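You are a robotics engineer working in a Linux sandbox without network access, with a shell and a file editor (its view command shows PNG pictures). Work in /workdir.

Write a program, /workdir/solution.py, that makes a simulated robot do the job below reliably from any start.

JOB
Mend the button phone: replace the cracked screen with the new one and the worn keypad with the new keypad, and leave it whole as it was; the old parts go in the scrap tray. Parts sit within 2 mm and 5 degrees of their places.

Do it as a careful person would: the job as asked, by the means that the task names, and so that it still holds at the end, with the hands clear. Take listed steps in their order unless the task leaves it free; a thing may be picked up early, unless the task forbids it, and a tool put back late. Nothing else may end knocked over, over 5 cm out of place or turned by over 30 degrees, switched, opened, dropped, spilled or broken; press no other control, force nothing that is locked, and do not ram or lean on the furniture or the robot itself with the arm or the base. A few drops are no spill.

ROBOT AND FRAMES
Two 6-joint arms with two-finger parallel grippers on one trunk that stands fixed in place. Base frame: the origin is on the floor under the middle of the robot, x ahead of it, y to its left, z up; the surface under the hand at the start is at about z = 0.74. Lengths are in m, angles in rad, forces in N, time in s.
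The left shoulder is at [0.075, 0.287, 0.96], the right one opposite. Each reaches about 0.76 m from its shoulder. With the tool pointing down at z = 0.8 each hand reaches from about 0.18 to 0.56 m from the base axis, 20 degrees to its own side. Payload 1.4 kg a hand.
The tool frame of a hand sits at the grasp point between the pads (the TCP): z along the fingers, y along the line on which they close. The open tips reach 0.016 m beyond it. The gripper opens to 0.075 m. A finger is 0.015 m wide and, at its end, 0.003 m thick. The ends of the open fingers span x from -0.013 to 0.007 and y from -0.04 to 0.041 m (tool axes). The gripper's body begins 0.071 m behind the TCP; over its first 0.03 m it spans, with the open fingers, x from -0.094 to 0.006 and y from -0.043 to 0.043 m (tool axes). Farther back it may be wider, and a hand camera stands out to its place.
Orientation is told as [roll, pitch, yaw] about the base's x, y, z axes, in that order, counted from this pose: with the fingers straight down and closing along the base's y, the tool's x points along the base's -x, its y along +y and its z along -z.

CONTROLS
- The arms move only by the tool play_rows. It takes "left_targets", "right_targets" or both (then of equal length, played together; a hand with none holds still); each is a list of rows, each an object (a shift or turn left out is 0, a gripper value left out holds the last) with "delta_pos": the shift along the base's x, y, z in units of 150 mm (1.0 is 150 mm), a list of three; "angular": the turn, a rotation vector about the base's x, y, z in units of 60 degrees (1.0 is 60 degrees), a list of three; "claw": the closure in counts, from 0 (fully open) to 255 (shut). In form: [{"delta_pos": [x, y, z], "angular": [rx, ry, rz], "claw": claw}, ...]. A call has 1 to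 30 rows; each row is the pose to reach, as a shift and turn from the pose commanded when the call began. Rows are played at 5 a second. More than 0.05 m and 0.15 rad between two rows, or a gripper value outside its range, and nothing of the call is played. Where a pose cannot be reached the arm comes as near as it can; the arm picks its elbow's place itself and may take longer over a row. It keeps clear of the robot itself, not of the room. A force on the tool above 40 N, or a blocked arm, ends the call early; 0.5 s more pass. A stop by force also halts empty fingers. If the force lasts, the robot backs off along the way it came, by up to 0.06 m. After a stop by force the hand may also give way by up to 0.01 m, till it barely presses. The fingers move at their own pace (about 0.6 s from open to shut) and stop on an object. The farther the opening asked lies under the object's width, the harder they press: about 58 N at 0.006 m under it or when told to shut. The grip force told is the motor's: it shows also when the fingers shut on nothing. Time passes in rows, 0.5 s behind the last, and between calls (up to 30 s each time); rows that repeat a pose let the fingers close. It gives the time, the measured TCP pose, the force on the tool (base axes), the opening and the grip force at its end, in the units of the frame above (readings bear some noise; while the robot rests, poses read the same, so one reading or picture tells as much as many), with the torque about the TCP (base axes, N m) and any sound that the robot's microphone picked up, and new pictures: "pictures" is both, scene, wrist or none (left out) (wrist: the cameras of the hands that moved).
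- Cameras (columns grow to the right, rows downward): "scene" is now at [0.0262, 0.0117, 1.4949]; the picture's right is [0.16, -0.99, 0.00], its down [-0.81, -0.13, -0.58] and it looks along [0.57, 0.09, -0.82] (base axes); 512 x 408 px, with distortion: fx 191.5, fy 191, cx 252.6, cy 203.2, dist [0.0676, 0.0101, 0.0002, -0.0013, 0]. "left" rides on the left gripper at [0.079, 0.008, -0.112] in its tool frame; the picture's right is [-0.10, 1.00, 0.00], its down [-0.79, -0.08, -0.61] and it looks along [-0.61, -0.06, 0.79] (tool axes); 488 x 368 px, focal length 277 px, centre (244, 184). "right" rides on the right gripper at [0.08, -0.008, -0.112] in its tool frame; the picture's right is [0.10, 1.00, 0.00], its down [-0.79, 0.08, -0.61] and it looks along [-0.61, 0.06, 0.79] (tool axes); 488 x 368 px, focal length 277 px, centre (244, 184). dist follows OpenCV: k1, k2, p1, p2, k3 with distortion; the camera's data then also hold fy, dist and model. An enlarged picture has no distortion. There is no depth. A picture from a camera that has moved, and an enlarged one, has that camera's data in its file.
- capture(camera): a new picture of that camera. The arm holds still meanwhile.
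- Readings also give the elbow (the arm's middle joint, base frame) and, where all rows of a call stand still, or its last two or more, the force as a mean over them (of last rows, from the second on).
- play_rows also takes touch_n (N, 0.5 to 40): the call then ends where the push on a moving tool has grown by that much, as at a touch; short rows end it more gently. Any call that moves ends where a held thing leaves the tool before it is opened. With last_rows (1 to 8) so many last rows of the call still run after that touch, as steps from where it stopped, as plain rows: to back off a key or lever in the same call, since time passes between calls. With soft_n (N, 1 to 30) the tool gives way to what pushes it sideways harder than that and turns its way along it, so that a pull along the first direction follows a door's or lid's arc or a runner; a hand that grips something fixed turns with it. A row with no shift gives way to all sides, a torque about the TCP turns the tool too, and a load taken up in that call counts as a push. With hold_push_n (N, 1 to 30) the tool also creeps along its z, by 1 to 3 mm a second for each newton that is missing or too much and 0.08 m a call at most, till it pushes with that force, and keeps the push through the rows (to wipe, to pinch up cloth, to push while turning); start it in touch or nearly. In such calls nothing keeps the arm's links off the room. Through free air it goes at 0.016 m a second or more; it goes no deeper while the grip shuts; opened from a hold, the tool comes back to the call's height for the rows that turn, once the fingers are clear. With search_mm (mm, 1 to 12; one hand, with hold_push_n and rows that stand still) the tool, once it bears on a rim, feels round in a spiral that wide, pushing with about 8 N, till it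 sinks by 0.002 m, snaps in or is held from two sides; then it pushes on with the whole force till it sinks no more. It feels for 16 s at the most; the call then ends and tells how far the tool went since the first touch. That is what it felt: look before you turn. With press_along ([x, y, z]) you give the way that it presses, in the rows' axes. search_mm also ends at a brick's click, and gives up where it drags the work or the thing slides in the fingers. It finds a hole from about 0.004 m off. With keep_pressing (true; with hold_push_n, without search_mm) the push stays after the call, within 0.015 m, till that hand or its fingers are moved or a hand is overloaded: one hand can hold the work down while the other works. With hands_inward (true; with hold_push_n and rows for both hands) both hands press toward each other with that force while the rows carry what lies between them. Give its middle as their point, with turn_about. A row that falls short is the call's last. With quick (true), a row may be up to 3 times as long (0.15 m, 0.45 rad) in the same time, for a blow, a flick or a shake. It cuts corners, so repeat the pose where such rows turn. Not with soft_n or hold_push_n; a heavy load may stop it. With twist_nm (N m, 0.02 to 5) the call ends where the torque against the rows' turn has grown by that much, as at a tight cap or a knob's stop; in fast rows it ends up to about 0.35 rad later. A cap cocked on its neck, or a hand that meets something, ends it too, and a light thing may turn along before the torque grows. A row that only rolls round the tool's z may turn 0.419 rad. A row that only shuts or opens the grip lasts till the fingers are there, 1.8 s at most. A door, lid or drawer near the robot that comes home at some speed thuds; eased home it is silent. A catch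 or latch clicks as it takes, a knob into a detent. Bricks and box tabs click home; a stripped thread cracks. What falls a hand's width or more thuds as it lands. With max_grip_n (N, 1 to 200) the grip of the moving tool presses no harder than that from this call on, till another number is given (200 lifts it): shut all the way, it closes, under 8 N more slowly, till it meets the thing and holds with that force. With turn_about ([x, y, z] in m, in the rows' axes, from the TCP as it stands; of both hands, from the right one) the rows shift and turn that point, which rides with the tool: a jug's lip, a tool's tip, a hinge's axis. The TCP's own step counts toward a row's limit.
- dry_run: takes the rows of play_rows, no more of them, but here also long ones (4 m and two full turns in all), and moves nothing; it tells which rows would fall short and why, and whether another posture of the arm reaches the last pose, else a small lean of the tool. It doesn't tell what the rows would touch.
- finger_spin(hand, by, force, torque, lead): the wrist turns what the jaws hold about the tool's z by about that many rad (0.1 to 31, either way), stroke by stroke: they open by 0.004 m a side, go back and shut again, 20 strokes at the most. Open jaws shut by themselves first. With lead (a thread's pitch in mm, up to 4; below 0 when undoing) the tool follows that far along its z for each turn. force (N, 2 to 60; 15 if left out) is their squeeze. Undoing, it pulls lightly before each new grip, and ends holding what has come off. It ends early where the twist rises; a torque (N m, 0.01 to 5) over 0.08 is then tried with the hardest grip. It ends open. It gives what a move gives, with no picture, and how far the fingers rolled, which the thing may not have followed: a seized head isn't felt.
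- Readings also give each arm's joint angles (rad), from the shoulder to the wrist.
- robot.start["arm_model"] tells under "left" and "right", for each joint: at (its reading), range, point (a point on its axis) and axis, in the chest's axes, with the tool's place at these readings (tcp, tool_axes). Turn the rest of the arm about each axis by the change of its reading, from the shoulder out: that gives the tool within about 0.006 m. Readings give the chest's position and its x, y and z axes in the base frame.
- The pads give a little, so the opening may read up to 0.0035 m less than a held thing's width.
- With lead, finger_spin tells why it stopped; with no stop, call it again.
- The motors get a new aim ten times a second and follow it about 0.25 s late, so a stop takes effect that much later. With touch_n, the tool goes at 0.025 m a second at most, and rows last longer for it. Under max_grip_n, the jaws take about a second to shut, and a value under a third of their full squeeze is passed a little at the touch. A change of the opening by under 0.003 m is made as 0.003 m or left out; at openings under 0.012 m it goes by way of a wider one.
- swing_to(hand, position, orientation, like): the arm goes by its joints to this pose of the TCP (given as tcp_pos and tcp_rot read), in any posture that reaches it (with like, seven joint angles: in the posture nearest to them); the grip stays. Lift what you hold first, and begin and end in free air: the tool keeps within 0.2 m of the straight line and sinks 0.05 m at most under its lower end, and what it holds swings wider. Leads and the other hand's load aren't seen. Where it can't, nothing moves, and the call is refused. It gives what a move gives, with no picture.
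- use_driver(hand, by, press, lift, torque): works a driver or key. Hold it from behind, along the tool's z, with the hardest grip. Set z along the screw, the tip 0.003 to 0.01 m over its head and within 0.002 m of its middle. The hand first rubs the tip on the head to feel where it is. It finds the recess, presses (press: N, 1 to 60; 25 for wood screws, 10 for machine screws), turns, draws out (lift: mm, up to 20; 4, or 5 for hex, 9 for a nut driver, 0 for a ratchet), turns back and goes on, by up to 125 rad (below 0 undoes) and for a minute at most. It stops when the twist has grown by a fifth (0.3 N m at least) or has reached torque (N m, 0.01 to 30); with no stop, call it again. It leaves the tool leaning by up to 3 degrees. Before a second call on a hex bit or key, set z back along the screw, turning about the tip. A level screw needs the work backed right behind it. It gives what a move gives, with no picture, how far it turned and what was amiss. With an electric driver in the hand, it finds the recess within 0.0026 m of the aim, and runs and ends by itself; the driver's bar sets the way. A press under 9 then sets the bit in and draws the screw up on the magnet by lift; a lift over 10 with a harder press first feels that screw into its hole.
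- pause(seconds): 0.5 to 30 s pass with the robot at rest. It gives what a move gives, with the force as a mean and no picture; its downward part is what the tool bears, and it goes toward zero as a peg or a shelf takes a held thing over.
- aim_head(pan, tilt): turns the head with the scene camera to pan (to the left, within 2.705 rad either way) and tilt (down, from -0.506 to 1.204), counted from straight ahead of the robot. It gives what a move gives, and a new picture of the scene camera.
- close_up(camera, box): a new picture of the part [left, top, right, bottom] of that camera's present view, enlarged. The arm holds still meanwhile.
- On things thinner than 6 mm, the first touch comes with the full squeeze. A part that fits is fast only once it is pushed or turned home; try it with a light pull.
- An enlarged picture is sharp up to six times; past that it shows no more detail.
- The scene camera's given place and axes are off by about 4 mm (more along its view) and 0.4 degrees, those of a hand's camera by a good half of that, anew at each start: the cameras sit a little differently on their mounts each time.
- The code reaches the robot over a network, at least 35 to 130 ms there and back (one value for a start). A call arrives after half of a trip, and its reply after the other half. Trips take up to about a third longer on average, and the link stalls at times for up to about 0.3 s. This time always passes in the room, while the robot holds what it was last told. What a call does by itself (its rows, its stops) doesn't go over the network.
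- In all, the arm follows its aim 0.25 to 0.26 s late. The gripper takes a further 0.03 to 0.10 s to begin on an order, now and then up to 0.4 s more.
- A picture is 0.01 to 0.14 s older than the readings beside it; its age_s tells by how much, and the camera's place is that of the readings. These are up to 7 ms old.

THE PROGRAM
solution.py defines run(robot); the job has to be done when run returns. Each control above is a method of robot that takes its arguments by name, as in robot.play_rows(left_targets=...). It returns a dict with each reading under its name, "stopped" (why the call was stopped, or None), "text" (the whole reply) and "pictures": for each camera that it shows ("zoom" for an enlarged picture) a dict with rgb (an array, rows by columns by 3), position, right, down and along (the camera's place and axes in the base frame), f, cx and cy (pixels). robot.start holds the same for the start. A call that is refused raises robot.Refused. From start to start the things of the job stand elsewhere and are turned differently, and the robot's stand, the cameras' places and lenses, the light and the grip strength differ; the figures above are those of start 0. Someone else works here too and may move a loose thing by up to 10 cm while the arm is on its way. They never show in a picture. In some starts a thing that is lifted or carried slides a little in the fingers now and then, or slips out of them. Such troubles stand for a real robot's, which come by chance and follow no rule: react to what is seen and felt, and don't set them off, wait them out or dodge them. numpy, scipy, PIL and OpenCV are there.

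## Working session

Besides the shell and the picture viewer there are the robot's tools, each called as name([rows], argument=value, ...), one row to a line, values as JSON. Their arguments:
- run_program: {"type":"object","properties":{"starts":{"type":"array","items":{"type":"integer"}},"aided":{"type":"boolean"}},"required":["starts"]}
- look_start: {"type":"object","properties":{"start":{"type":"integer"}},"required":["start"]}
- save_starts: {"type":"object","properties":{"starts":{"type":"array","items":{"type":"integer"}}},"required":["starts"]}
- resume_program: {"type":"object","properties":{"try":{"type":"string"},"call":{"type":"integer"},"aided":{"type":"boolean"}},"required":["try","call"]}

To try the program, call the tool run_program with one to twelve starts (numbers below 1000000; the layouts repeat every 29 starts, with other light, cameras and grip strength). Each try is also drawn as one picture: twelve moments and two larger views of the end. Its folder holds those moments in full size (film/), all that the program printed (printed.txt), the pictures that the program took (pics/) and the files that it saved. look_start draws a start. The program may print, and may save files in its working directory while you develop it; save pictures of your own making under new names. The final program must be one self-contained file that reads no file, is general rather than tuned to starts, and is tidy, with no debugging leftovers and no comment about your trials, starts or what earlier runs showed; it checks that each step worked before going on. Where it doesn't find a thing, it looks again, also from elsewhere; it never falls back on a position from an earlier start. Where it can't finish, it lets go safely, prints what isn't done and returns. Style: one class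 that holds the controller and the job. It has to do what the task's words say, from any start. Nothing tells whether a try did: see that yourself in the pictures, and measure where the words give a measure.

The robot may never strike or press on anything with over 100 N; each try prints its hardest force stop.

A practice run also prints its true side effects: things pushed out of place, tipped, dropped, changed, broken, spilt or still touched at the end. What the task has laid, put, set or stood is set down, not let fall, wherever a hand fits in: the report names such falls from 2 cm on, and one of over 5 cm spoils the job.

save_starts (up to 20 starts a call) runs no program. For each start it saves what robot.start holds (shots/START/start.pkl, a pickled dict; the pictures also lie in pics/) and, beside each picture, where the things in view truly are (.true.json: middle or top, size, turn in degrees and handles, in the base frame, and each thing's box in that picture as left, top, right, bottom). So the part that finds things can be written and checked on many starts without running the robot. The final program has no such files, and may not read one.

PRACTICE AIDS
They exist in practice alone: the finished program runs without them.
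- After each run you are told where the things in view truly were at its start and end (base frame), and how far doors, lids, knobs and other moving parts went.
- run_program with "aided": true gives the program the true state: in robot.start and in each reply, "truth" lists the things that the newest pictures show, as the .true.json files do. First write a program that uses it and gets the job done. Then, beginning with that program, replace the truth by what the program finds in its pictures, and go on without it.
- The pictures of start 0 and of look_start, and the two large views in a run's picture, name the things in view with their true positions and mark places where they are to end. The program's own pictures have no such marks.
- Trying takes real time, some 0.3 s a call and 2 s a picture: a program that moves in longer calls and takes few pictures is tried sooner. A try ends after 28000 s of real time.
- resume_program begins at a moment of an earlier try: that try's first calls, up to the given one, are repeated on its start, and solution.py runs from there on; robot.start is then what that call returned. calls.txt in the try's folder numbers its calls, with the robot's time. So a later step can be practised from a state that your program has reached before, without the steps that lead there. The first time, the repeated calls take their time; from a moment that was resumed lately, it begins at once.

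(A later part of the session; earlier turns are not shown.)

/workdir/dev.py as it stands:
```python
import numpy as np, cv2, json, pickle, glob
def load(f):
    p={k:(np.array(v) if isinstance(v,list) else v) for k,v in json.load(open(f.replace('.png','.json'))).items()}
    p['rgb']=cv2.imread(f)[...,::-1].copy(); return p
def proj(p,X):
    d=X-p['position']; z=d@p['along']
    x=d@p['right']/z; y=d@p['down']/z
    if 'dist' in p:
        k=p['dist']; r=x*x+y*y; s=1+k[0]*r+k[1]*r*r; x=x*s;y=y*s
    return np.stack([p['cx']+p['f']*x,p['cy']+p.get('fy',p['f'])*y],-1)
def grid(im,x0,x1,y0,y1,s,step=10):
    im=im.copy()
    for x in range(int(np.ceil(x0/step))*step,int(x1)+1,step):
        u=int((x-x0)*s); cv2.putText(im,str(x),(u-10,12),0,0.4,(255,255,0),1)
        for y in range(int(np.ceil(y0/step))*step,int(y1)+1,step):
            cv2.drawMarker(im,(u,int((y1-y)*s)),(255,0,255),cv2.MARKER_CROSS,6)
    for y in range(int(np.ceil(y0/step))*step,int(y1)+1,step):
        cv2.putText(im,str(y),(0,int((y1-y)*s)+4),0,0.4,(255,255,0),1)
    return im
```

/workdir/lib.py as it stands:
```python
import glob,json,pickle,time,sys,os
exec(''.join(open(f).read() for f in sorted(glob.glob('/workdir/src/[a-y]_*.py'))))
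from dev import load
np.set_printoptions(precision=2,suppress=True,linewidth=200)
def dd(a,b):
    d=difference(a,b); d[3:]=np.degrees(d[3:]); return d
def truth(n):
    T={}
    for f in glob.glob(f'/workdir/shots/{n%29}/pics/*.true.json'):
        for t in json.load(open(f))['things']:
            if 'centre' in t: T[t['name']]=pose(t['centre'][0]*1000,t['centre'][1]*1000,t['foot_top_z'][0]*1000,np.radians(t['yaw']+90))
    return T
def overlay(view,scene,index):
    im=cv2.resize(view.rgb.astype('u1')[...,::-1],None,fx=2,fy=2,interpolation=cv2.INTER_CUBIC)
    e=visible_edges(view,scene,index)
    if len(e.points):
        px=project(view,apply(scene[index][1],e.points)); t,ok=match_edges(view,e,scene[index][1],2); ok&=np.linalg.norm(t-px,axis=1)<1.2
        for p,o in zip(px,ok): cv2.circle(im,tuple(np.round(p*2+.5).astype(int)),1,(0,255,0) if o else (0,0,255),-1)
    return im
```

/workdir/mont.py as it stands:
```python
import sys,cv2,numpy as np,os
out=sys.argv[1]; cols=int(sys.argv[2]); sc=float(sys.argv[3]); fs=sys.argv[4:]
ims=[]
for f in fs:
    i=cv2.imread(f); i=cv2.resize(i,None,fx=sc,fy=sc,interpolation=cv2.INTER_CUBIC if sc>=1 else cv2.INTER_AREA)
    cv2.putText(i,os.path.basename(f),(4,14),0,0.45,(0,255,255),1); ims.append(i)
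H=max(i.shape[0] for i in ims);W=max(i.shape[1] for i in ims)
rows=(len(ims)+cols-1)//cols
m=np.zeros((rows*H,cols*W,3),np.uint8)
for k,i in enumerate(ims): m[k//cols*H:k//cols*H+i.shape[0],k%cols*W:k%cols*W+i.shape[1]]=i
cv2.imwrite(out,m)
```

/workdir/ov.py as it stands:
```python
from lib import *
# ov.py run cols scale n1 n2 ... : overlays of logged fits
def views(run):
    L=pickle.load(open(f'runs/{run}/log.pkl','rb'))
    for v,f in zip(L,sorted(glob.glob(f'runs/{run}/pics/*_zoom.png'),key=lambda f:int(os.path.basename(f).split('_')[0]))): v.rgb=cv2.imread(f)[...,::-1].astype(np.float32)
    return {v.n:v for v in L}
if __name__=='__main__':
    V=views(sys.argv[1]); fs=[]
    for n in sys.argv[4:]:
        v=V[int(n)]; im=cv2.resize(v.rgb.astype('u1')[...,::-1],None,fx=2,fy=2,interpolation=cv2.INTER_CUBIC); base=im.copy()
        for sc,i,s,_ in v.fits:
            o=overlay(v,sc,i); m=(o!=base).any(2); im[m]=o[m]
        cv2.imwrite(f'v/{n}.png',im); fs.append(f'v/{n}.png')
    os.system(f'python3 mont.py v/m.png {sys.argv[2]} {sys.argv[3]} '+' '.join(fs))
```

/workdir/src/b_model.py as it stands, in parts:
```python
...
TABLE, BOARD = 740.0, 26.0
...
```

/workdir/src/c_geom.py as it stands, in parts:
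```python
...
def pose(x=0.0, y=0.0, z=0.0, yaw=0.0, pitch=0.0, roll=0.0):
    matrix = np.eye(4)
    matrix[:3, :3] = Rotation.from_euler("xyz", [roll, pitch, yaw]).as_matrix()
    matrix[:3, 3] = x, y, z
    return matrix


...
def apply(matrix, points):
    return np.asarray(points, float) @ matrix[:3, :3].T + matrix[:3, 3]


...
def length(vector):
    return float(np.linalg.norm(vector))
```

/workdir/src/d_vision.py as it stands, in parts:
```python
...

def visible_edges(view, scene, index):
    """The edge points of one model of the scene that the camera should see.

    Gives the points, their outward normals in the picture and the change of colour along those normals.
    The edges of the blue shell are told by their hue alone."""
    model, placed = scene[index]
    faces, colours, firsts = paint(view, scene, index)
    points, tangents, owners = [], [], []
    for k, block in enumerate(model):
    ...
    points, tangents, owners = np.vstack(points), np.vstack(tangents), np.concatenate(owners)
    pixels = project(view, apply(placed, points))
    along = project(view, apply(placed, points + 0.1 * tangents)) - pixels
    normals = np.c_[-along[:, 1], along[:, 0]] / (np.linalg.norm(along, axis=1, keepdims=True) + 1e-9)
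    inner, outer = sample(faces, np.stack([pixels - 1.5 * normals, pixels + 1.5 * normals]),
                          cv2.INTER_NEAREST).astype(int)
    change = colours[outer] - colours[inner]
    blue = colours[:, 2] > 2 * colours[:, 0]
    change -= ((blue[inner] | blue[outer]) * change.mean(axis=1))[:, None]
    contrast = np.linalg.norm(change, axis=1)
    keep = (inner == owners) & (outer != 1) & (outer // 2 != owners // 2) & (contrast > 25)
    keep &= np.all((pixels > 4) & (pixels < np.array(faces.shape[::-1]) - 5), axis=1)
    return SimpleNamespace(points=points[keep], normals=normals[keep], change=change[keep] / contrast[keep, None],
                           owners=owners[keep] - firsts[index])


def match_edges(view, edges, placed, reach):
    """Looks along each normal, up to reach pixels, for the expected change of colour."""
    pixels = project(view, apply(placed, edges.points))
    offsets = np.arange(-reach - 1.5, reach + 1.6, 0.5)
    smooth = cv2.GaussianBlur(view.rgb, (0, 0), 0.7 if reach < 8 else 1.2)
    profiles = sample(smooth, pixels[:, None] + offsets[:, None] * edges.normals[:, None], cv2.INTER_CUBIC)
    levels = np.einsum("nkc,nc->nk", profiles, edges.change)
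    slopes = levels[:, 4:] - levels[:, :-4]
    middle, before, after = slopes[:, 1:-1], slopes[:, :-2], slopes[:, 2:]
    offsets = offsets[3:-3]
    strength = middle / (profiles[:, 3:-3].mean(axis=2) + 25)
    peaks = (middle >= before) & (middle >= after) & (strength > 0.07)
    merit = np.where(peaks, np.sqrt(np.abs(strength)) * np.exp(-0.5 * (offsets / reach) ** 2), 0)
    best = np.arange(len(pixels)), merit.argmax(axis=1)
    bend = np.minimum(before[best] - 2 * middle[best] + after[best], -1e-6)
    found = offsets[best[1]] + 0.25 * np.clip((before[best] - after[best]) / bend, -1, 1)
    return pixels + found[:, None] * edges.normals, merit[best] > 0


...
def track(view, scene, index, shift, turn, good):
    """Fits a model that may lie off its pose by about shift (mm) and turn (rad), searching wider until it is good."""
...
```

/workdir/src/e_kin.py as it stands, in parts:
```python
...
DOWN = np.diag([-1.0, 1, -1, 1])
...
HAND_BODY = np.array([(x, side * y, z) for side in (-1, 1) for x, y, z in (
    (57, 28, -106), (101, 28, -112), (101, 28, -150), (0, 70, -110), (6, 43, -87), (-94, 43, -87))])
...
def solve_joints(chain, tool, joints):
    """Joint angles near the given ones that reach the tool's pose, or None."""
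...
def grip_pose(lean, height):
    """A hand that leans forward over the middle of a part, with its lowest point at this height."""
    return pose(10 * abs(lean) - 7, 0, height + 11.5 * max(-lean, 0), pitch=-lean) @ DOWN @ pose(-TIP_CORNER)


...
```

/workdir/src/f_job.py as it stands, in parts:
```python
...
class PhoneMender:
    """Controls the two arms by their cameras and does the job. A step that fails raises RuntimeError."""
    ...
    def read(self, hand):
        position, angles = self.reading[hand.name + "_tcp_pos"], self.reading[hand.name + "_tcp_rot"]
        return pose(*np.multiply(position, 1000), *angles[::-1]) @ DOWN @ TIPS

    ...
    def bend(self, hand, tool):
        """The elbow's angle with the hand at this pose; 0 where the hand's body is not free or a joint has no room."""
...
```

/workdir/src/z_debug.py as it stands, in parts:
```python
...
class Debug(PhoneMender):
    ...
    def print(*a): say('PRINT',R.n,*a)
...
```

View /workdir/v/m.png

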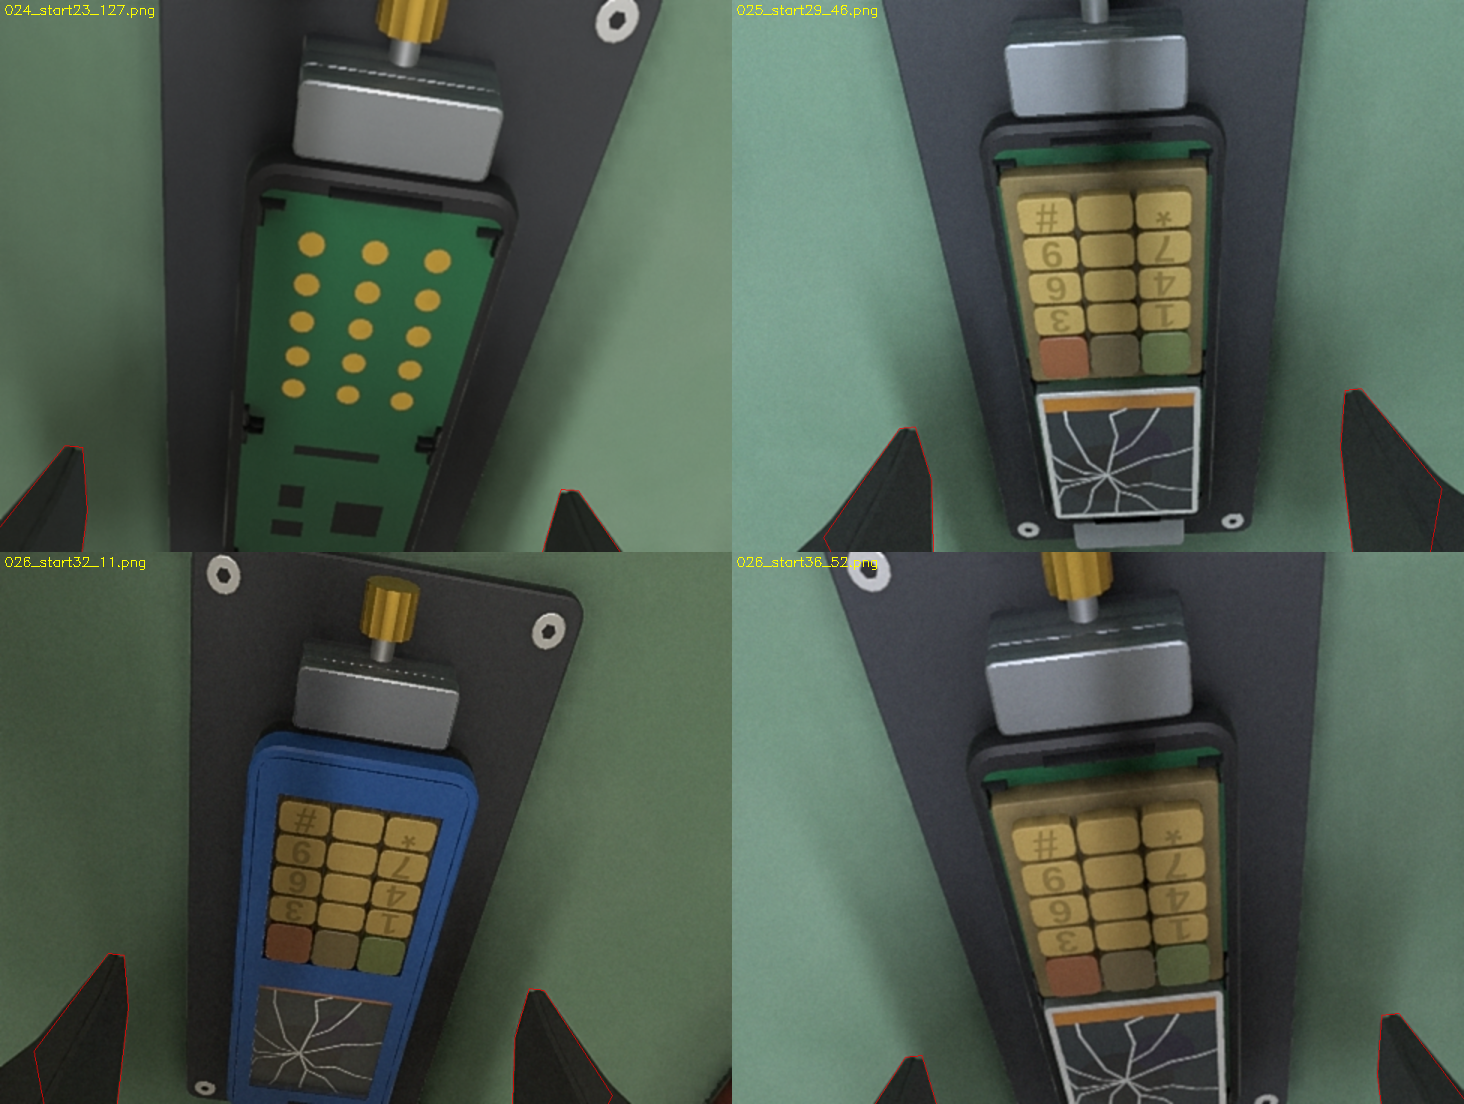

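```bash
cd /workdir && grep -h "sight.*keypad" runs/025_start24/log.txt | cut -c1-60 | head -8 | tr '\n' ';'; python3 ov.py 025_start24 2 0.8 $(grep -h "sight.*worn keypad" runs/025_start24/log.txt | head -1 | awk '{print $2}') $(grep -h "sight.*new keypad" runs/025_start24/log.txt | sed -n 2p | awk '{print $2}')
```

```text
  sight 91 worn keypad 0.76 [-0.1  0.1 -0.2  0.2 -0.1 -0.1];  sight 95 worn keypad 0.76 [-0.0 -0.0  0.0  0.0 -0.2  0.0];  sight 185 new keypad 0.81 [-0.5  0.4 -0.7 -0.4  0.6  0.1];  sight 190 new keypad 0.78 [-0.4  1.0  0.1 -0.2  0.0 -0.1];  sight 194 new keypad 0.76 [ 0.8  0.2  0.2 -0.4 -0.4  0.2];  sight 198 new keypad 0.77 [-0.2 -0.0  0.1  0.0  0.2  0.1];  sight 200 new keypad 0.79 [-0.1 -0.0  0.1 -0.0 -0.0 -0.1];  sight 208 new keypad 0.82 [-0.0 -0.0  0.0 -0.1  0.1 -0.0];
```

View /workdir/v/m.png

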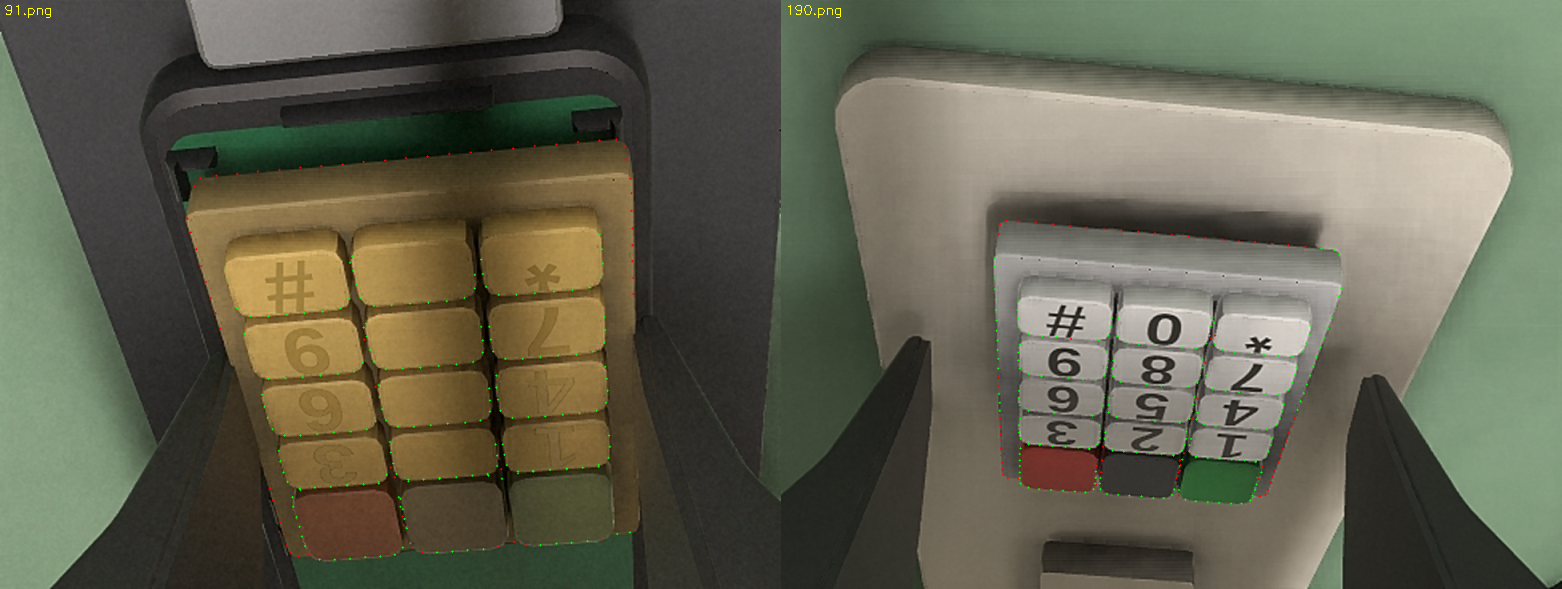

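```bash
cd /workdir && cat > t10.py <<'EOF'
from ov import *
import lib,collections
src=open('src/d_vision.py').read(); a=src.index('def visible_edges'); b=src.index('def match_edges'); body=src[a:b]
old='((blue[inner] | blue[outer]) * change.mean(axis=1))'
assert old in body
VAR=[old,'((change.std(axis=1) > 18) * change.mean(axis=1))','((blue[inner] | blue[outer] | ((outer==0)&(change.std(axis=1) > 18))) * change.mean(axis=1))','(np.minimum(change.std(axis=1)/25,1)**2 * change.mean(axis=1))']
F=[]
for v in VAR:
    exec(body.replace(old,v),vars(lib)); F.append(lib.visible_edges)
R=collections.defaultdict(list)
for run in sorted(os.path.basename(r) for r in glob.glob('runs/02[45]*')):
    V=views(run)
    for n,v in list(V.items())[::2]:
        for sc,i,s,p in v.fits:
            if p is None: continue
            b=[b for b in sc[i][0] if b.step][0]; key=(b.long,b.colour[0],len(sc[i][0])); o=[]
            for f in F:
                lib.visible_edges=f; sc2=list(sc); sc2[i]=(sc[i][0],p)
                q,s=lib.track(v,sc2,i,*((2.5,0.05) if b.long<140 else (4,0.03)),0.5); d=dd(q,sc[i][1]); o.append((s,length(d[:3]),length(d[3:])))
            R[key].append(o)
for k,x in sorted(R.items()):
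    x=np.array(x); print(k,len(x),'score',np.median(x[...,0],0),'min',x[...,0].min(0),'shift',np.median(x[...,1],0),'turn',np.median(x[...,2],0))
EOF
time python3 t10.py
```

```text
(45.6, 195, 3) 76 score [0.98 0.99 0.98 0.99] min [0.84 0.89 0.84 0.89] shift [0.   0.03 0.   0.03] turn [0.   0.04 0.   0.04]
(49.85, 115, 16) 9 score [0.75 0.9  0.89 0.84] min [0.72 0.68 0.71 0.68] shift [0.   0.11 0.11 0.32] turn [0.   0.07 0.07 0.06]
(49.85, 135, 16) 59 score [0.81 0.76 0.81 0.76] min [0.71 0.67 0.73 0.66] shift [0.   0.04 0.01 0.04] turn [0.   0.08 0.05 0.08]
(117.85, 48, 4) 58 score [0.96 0.96 0.96 0.96] min [0.88 0.88 0.88 0.88] shift [0. 0. 0. 0.] turn [0.01 0.01 0.01 0.01]
(150, 170, 2) 9 score [0.9  0.95 0.88 0.95] min [0.52 0.53 0.52 0.53] shift [0.68 1.05 0.71 1.05] turn [0.24 0.38 0.38 0.38]
(175.2, 58, 45) 48 score [0.99 0.99 0.99 0.99] min [0.91 0.95 0.91 0.95] shift [0.   0.01 0.   0.01] turn [0.   0.01 0.   0.01]
(175.2, 58, 48) 39 score [0.94 0.88 0.94 0.88] min [0.87 0.81 0.87 0.81] shift [0.   0.04 0.   0.04] turn [0.   0.04 0.   0.04]
(175.2, 58, 61) 15 score [0.95 0.94 0.95 0.94] min [0.93 0.91 0.93 0.92] shift [0.   0.03 0.   0.02] turn [0.   0.02 0.   0.02]
(175.2, 58, 64) 55 score [0.86 0.87 0.86 0.87] min [0.47 0.46 0.47 0.44] shift [0.01 0.05 0.01 0.05] turn [0.   0.03 0.   0.03]
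(175.2, 58, 68) 21 score [0.95 0.95 0.95 0.95] min [0.24 0.24 0.24 0.25] shift [0.02 0.02 0.02 0.01] turn [0.02 0.02 0.02 0.01]
real	2m9.526s
user	2m7.443s
sys	0m1.894s
```

```bash
cd /workdir && cat > t12.py <<'EOF'
from lib import *
r=pickle.load(open('shots/0/start.pkl','rb')); m=PhoneMender(SimpleNamespace(start=r))
L,R=m.hands; print(L.chain.limits.T)
for x,z in((330,130),(380,130),(430,130),(380,170),(430,170)):
    print(x,z)
    for h,s in((L,1),):
        for roll in range(-180,180,45):
            T=pose(x,0,TABLE+z,-s*np.pi/2,-np.pi/2)@DOWN@pose(yaw=np.radians(roll))
            q=solve_joints(h.chain,T,h.chain.at); q2=solve_joints(h.chain,T,np.array([-0.3,1.0,1.0,0,-1.2*s,0]));q3=solve_joints(h.chain,T,np.array([-0.3,1.0,1.0,0,1.2*s,0]))
            print('  ',roll,q,None if q is not None else (q2,q3),'%.2f'%m.bend(h,T),'low %.0f'%(apply(T,HAND_BODY)[:,2].min()-TABLE))
print(L.chain.at, solve_joints(L.chain,L.home,L.chain.at)); print(L.chain.axes, L.chain.points)
EOF
python3 t12.py
```

```text
[[-2.58 -1.54  0.03 -1.54  0.03 -2.06]
 [ 3.02  2.06  3.05  1.54  3.11  2.06]]
330 130
   -180 None (None, None) 0.00 low 36
   -135 None (None, None) 0.00 low 33
   -90 None (None, None) 0.00 low 60
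   -45 None (None, None) 0.00 low 39
   0 None (None, None) 0.00 low 29
   45 None (None, None) 0.00 low 39
   90 None (None, None) 0.00 low 60
   135 None (None, None) 0.00 low 33
380 130
   -180 None (None, None) 0.00 low 36
   -135 None (None, None) 0.00 low 33
   -90 [ 0.31  0.96  2.13 -1.52  0.31  1.57] None 0.00 low 60
   -45 [ 0.32  0.82  2.23 -1.48  0.32  0.79] None 0.00 low 39
   0 [ 0.35  0.73  2.37 -1.53  0.35  0.  ] None 0.00 low 29
   45 None (None, None) 0.00 low 39
   90 None (None, None) 0.00 low 60
   135 None (None, None) 0.00 low 33
430 130
   -180 None (None, None) 0.00 low 36
   -135 None (None, None) 0.00 low 33
   -90 [ 0.28  1.03  1.9  -1.36  0.28  1.57] None 1.90 low 60
   -45 [ 0.28  0.9   2.   -1.33  0.28  0.79] None 2.00 low 39
   0 [ 0.31  0.8   2.15 -1.38  0.31  0.  ] None 2.15 low 29
   45 [ 0.33  0.81  2.28 -1.52  0.33 -0.79] None 0.00 low 39
   90 None (None, None) 0.00 low 60
   135 None (None, None) 0.00 low 33
380 170
   -180 None (None, None) 0.00 low 76
   -135 None (None, None) 0.00 low 73
   -90 [ 0.31  0.81  2.18 -1.41  0.31  1.57] None 2.18 low 100
   -45 [ 0.32  0.67  2.25 -1.35  0.32  0.79] None 2.25 low 79
   0 [ 0.35  0.56  2.39 -1.38  0.35  0.  ] None 2.39 low 69
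   45 [ 0.39  0.57  2.51 -1.51  0.39 -0.79] None 0.00 low 79
   90 None (None, None) 0.00 low 100
   135 None (None, None) 0.00 low 73
430 170
   -180 None (None, None) 0.00 low 76
   -135 None (None, None) 0.00 low 73
   -90 [ 0.28  0.89  1.95 -1.27  0.28  1.57] None 1.95 low 100
   -45 [ 0.28  0.76  2.02 -1.22  0.28  0.79] None 2.02 low 79
   0 [ 0.31  0.66  2.17 -1.26  0.31  0.  ] None 2.17 low 69
   45 [ 0.33  0.65  2.3  -1.38  0.33 -0.79] None 2.30 low 79
   90 [ 0.35  0.76  2.34 -1.53  0.35 -1.57] None 0.00 low 100
   135 None (None, None) 0.00 low 73
[0.7  0.16 1.5  1.48 1.56 0.7 ] [-0.42  0.02  1.82  1.3   1.57 -0.12]
[[ 0.    0.   -1.  ]
 [ 0.64  0.76  0.  ]
 [ 0.64  0.76  0.  ]
 [ 0.64  0.76  0.  ]
 [ 0.76 -0.64  0.  ]
 [ 0.    0.01  1.  ]] [[  60.1  300.   918.9]
 [  75.4  287.1  959.8]
 [ 107.5  259.9 1220.4]
 [ 298.1   99.1 1258.2]
 [ 328.5   73.4 1184.3]
 [ 298.3   98.6 1148.9]]
```

```bash
cd /workdir && cat > t12.py <<'EOF'
from lib import *
r=pickle.load(open('shots/0/start.pkl','rb')); m=PhoneMender(SimpleNamespace(start=r))
L,R=m.hands
rolls=range(-120,150,15); print(' '*14,*['%4d'%r for r in rolls])
for x,z in((380,120),(430,120),(380,160),(430,160),(480,160)):
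    for lean in(0.18,0.5):
        o=[]
        for roll in rolls:
            T=pose(x,0,TABLE+z,roll=-np.pi/2)@pose(yaw=np.radians(roll))@grip_pose(lean,1)
            q=solve_joints(L.chain,T,L.chain.at)
            o.append('   .' if q is None else '%3d%s'%(100*np.abs(q-L.chain.limits.T).min(),'*' if m.bend(L,T) else ' '))
        print(x,z,'%.2f '%lean,*o)
print(T[:3,2])
EOF
python3 t12.py
```

```text
               -120 -105  -90  -75  -60  -45  -30  -15    0   15   30   45   60   75   90  105  120  135
380 120 0.18     .    .    .    .    .    .    .    .    .    .   8     .    .    .    .    .    .    .
380 120 0.50     .    .    .    .    .    .    .    .    .    .  19   11    1     .    .    .    .    .
430 120 0.18     .    .    .    .    .    .    .    .   4   15*  16*    .    .    .    .    .    .    .
430 120 0.50     .    .    .    .    .    .    .    .    .   9   25*  15*   5     .    .    .    .    .
380 160 0.18     .    .    .    .    .    .    .    .    .   9   14     .    .    .    .    .    .    .
380 160 0.50     .    .    .    .    .    .    .    .    .   7   23   11    1     .    .    .    .    .
430 160 0.18     .    .    .    .    .    .    .   2   14*  25*  16*    .    .    .    .    .    .    .
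430 160 0.50     .    .    .    .    .    .    .    .    .  22*  25*  15*   5     .    .    .    .    .
480 160 0.18     .    .    .    .    .    .   4   16*  29*  33*  17*   1     .    .    .    .    .    .
480 160 0.50     .    .    .    .    .    .    .    .  12*  37*  27*  18*   9    2     .    .    .    .
[-0.34 -0.88 -0.34]
```

```bash
cd /workdir && sed -i 's/for x,z in(.*):$/for x,z in((380,220),(430,220),(480,220),(530,160),(530,220),(430,280),(480,280)):/; s/for lean in(0.18,0.5)/for lean in(0.0,0.2,0.4)/' t12.py && python3 t12.py
```

```text
               -120 -105  -90  -75  -60  -45  -30  -15    0   15   30   45   60   75   90  105  120  135
380 220 0.00   30*  32*  31*  30*  29*  28*  27*  27*  27*  22*    .    .    .    .    .    .    .    .
380 220 0.20     .    .    .    .    .    .    .   6   19*  32*  15*    .    .    .    .    .    .    .
380 220 0.40     .    .    .    .    .    .    .    .  11   34*  22*   9     .    .    .    .    .    .
430 220 0.00   28*  27*  26*  26*  25*  24*  24*  24*  23*  22*    .    .    .    .    .    .    .    .
430 220 0.20     .    .    .    .    .    .   5   17*  31*  33*  17*   1     .    .    .    .    .    .
430 220 0.40     .    .    .    .    .    .    .   0   22*  36*  24*  12    1     .    .    .    .    .
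480 220 0.00   24*  24*  23*  22*  22*  21*  21*  21*  21*  21*    .    .    .    .    .    .    .    .
480 220 0.20     .    .    .    .    .   3   16*  30*  41*  33*  18*   3     .    .    .    .    .    .
480 220 0.40     .    .    .    .    .    .    .  12*  34*  37*  26*  15*   5     .    .    .    .    .
530 160 0.00   21*  21*  20*  20*  19*  19*  19*  18*  18*  18*    .    .    .    .    .    .    .    .
530 160 0.20     .    .    .    .    .   4   17*  30*  39*  34*  20*   6     .    .    .    .    .    .
530 160 0.40     .    .    .    .    .    .    .  12*  32*  38*  27*  18*   9    0     .    .    .    .
530 220 0.00   21*  21*  20*  20*  19*  19*  19*  18*  18*  18*    .    .    .    .    .    .    .    .
530 220 0.20     .    .    .    .   3   16*  29*  38*  39*  34*  20*   6     .    .    .    .    .    .
530 220 0.40     .    .    .    .    .    .   6   26*  47*  38*  27*  18*   9    0     .    .    .    .
430 280 0.00   28*  27*  26*  26*  25*  24*  24*  24*  23*  22*    .    .    .    .    .    .    .    .
430 280 0.20     .    .    .    .   0   13*  25*  39*  44*  33*  17*   1     .    .    .    .    .    .
430 280 0.40     .    .    .    .    .    .   2   23*  46*  36*  24*  12    1     .    .    .    .    .
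480 280 0.00   24*  24*  23*  22*  22*  21*  21*  21*  21*  21*    .    .    .    .    .    .    .    .
480 280 0.20     .    .    .    .   8   21*  34*  41*  41*  33*  18*   3     .    .    .    .    .    .
480 280 0.40     .    .    .    .    .    .  11*  32*  48*  37*  26*  15*   5     .    .    .    .    .
[-0.28 -0.92 -0.28]
```

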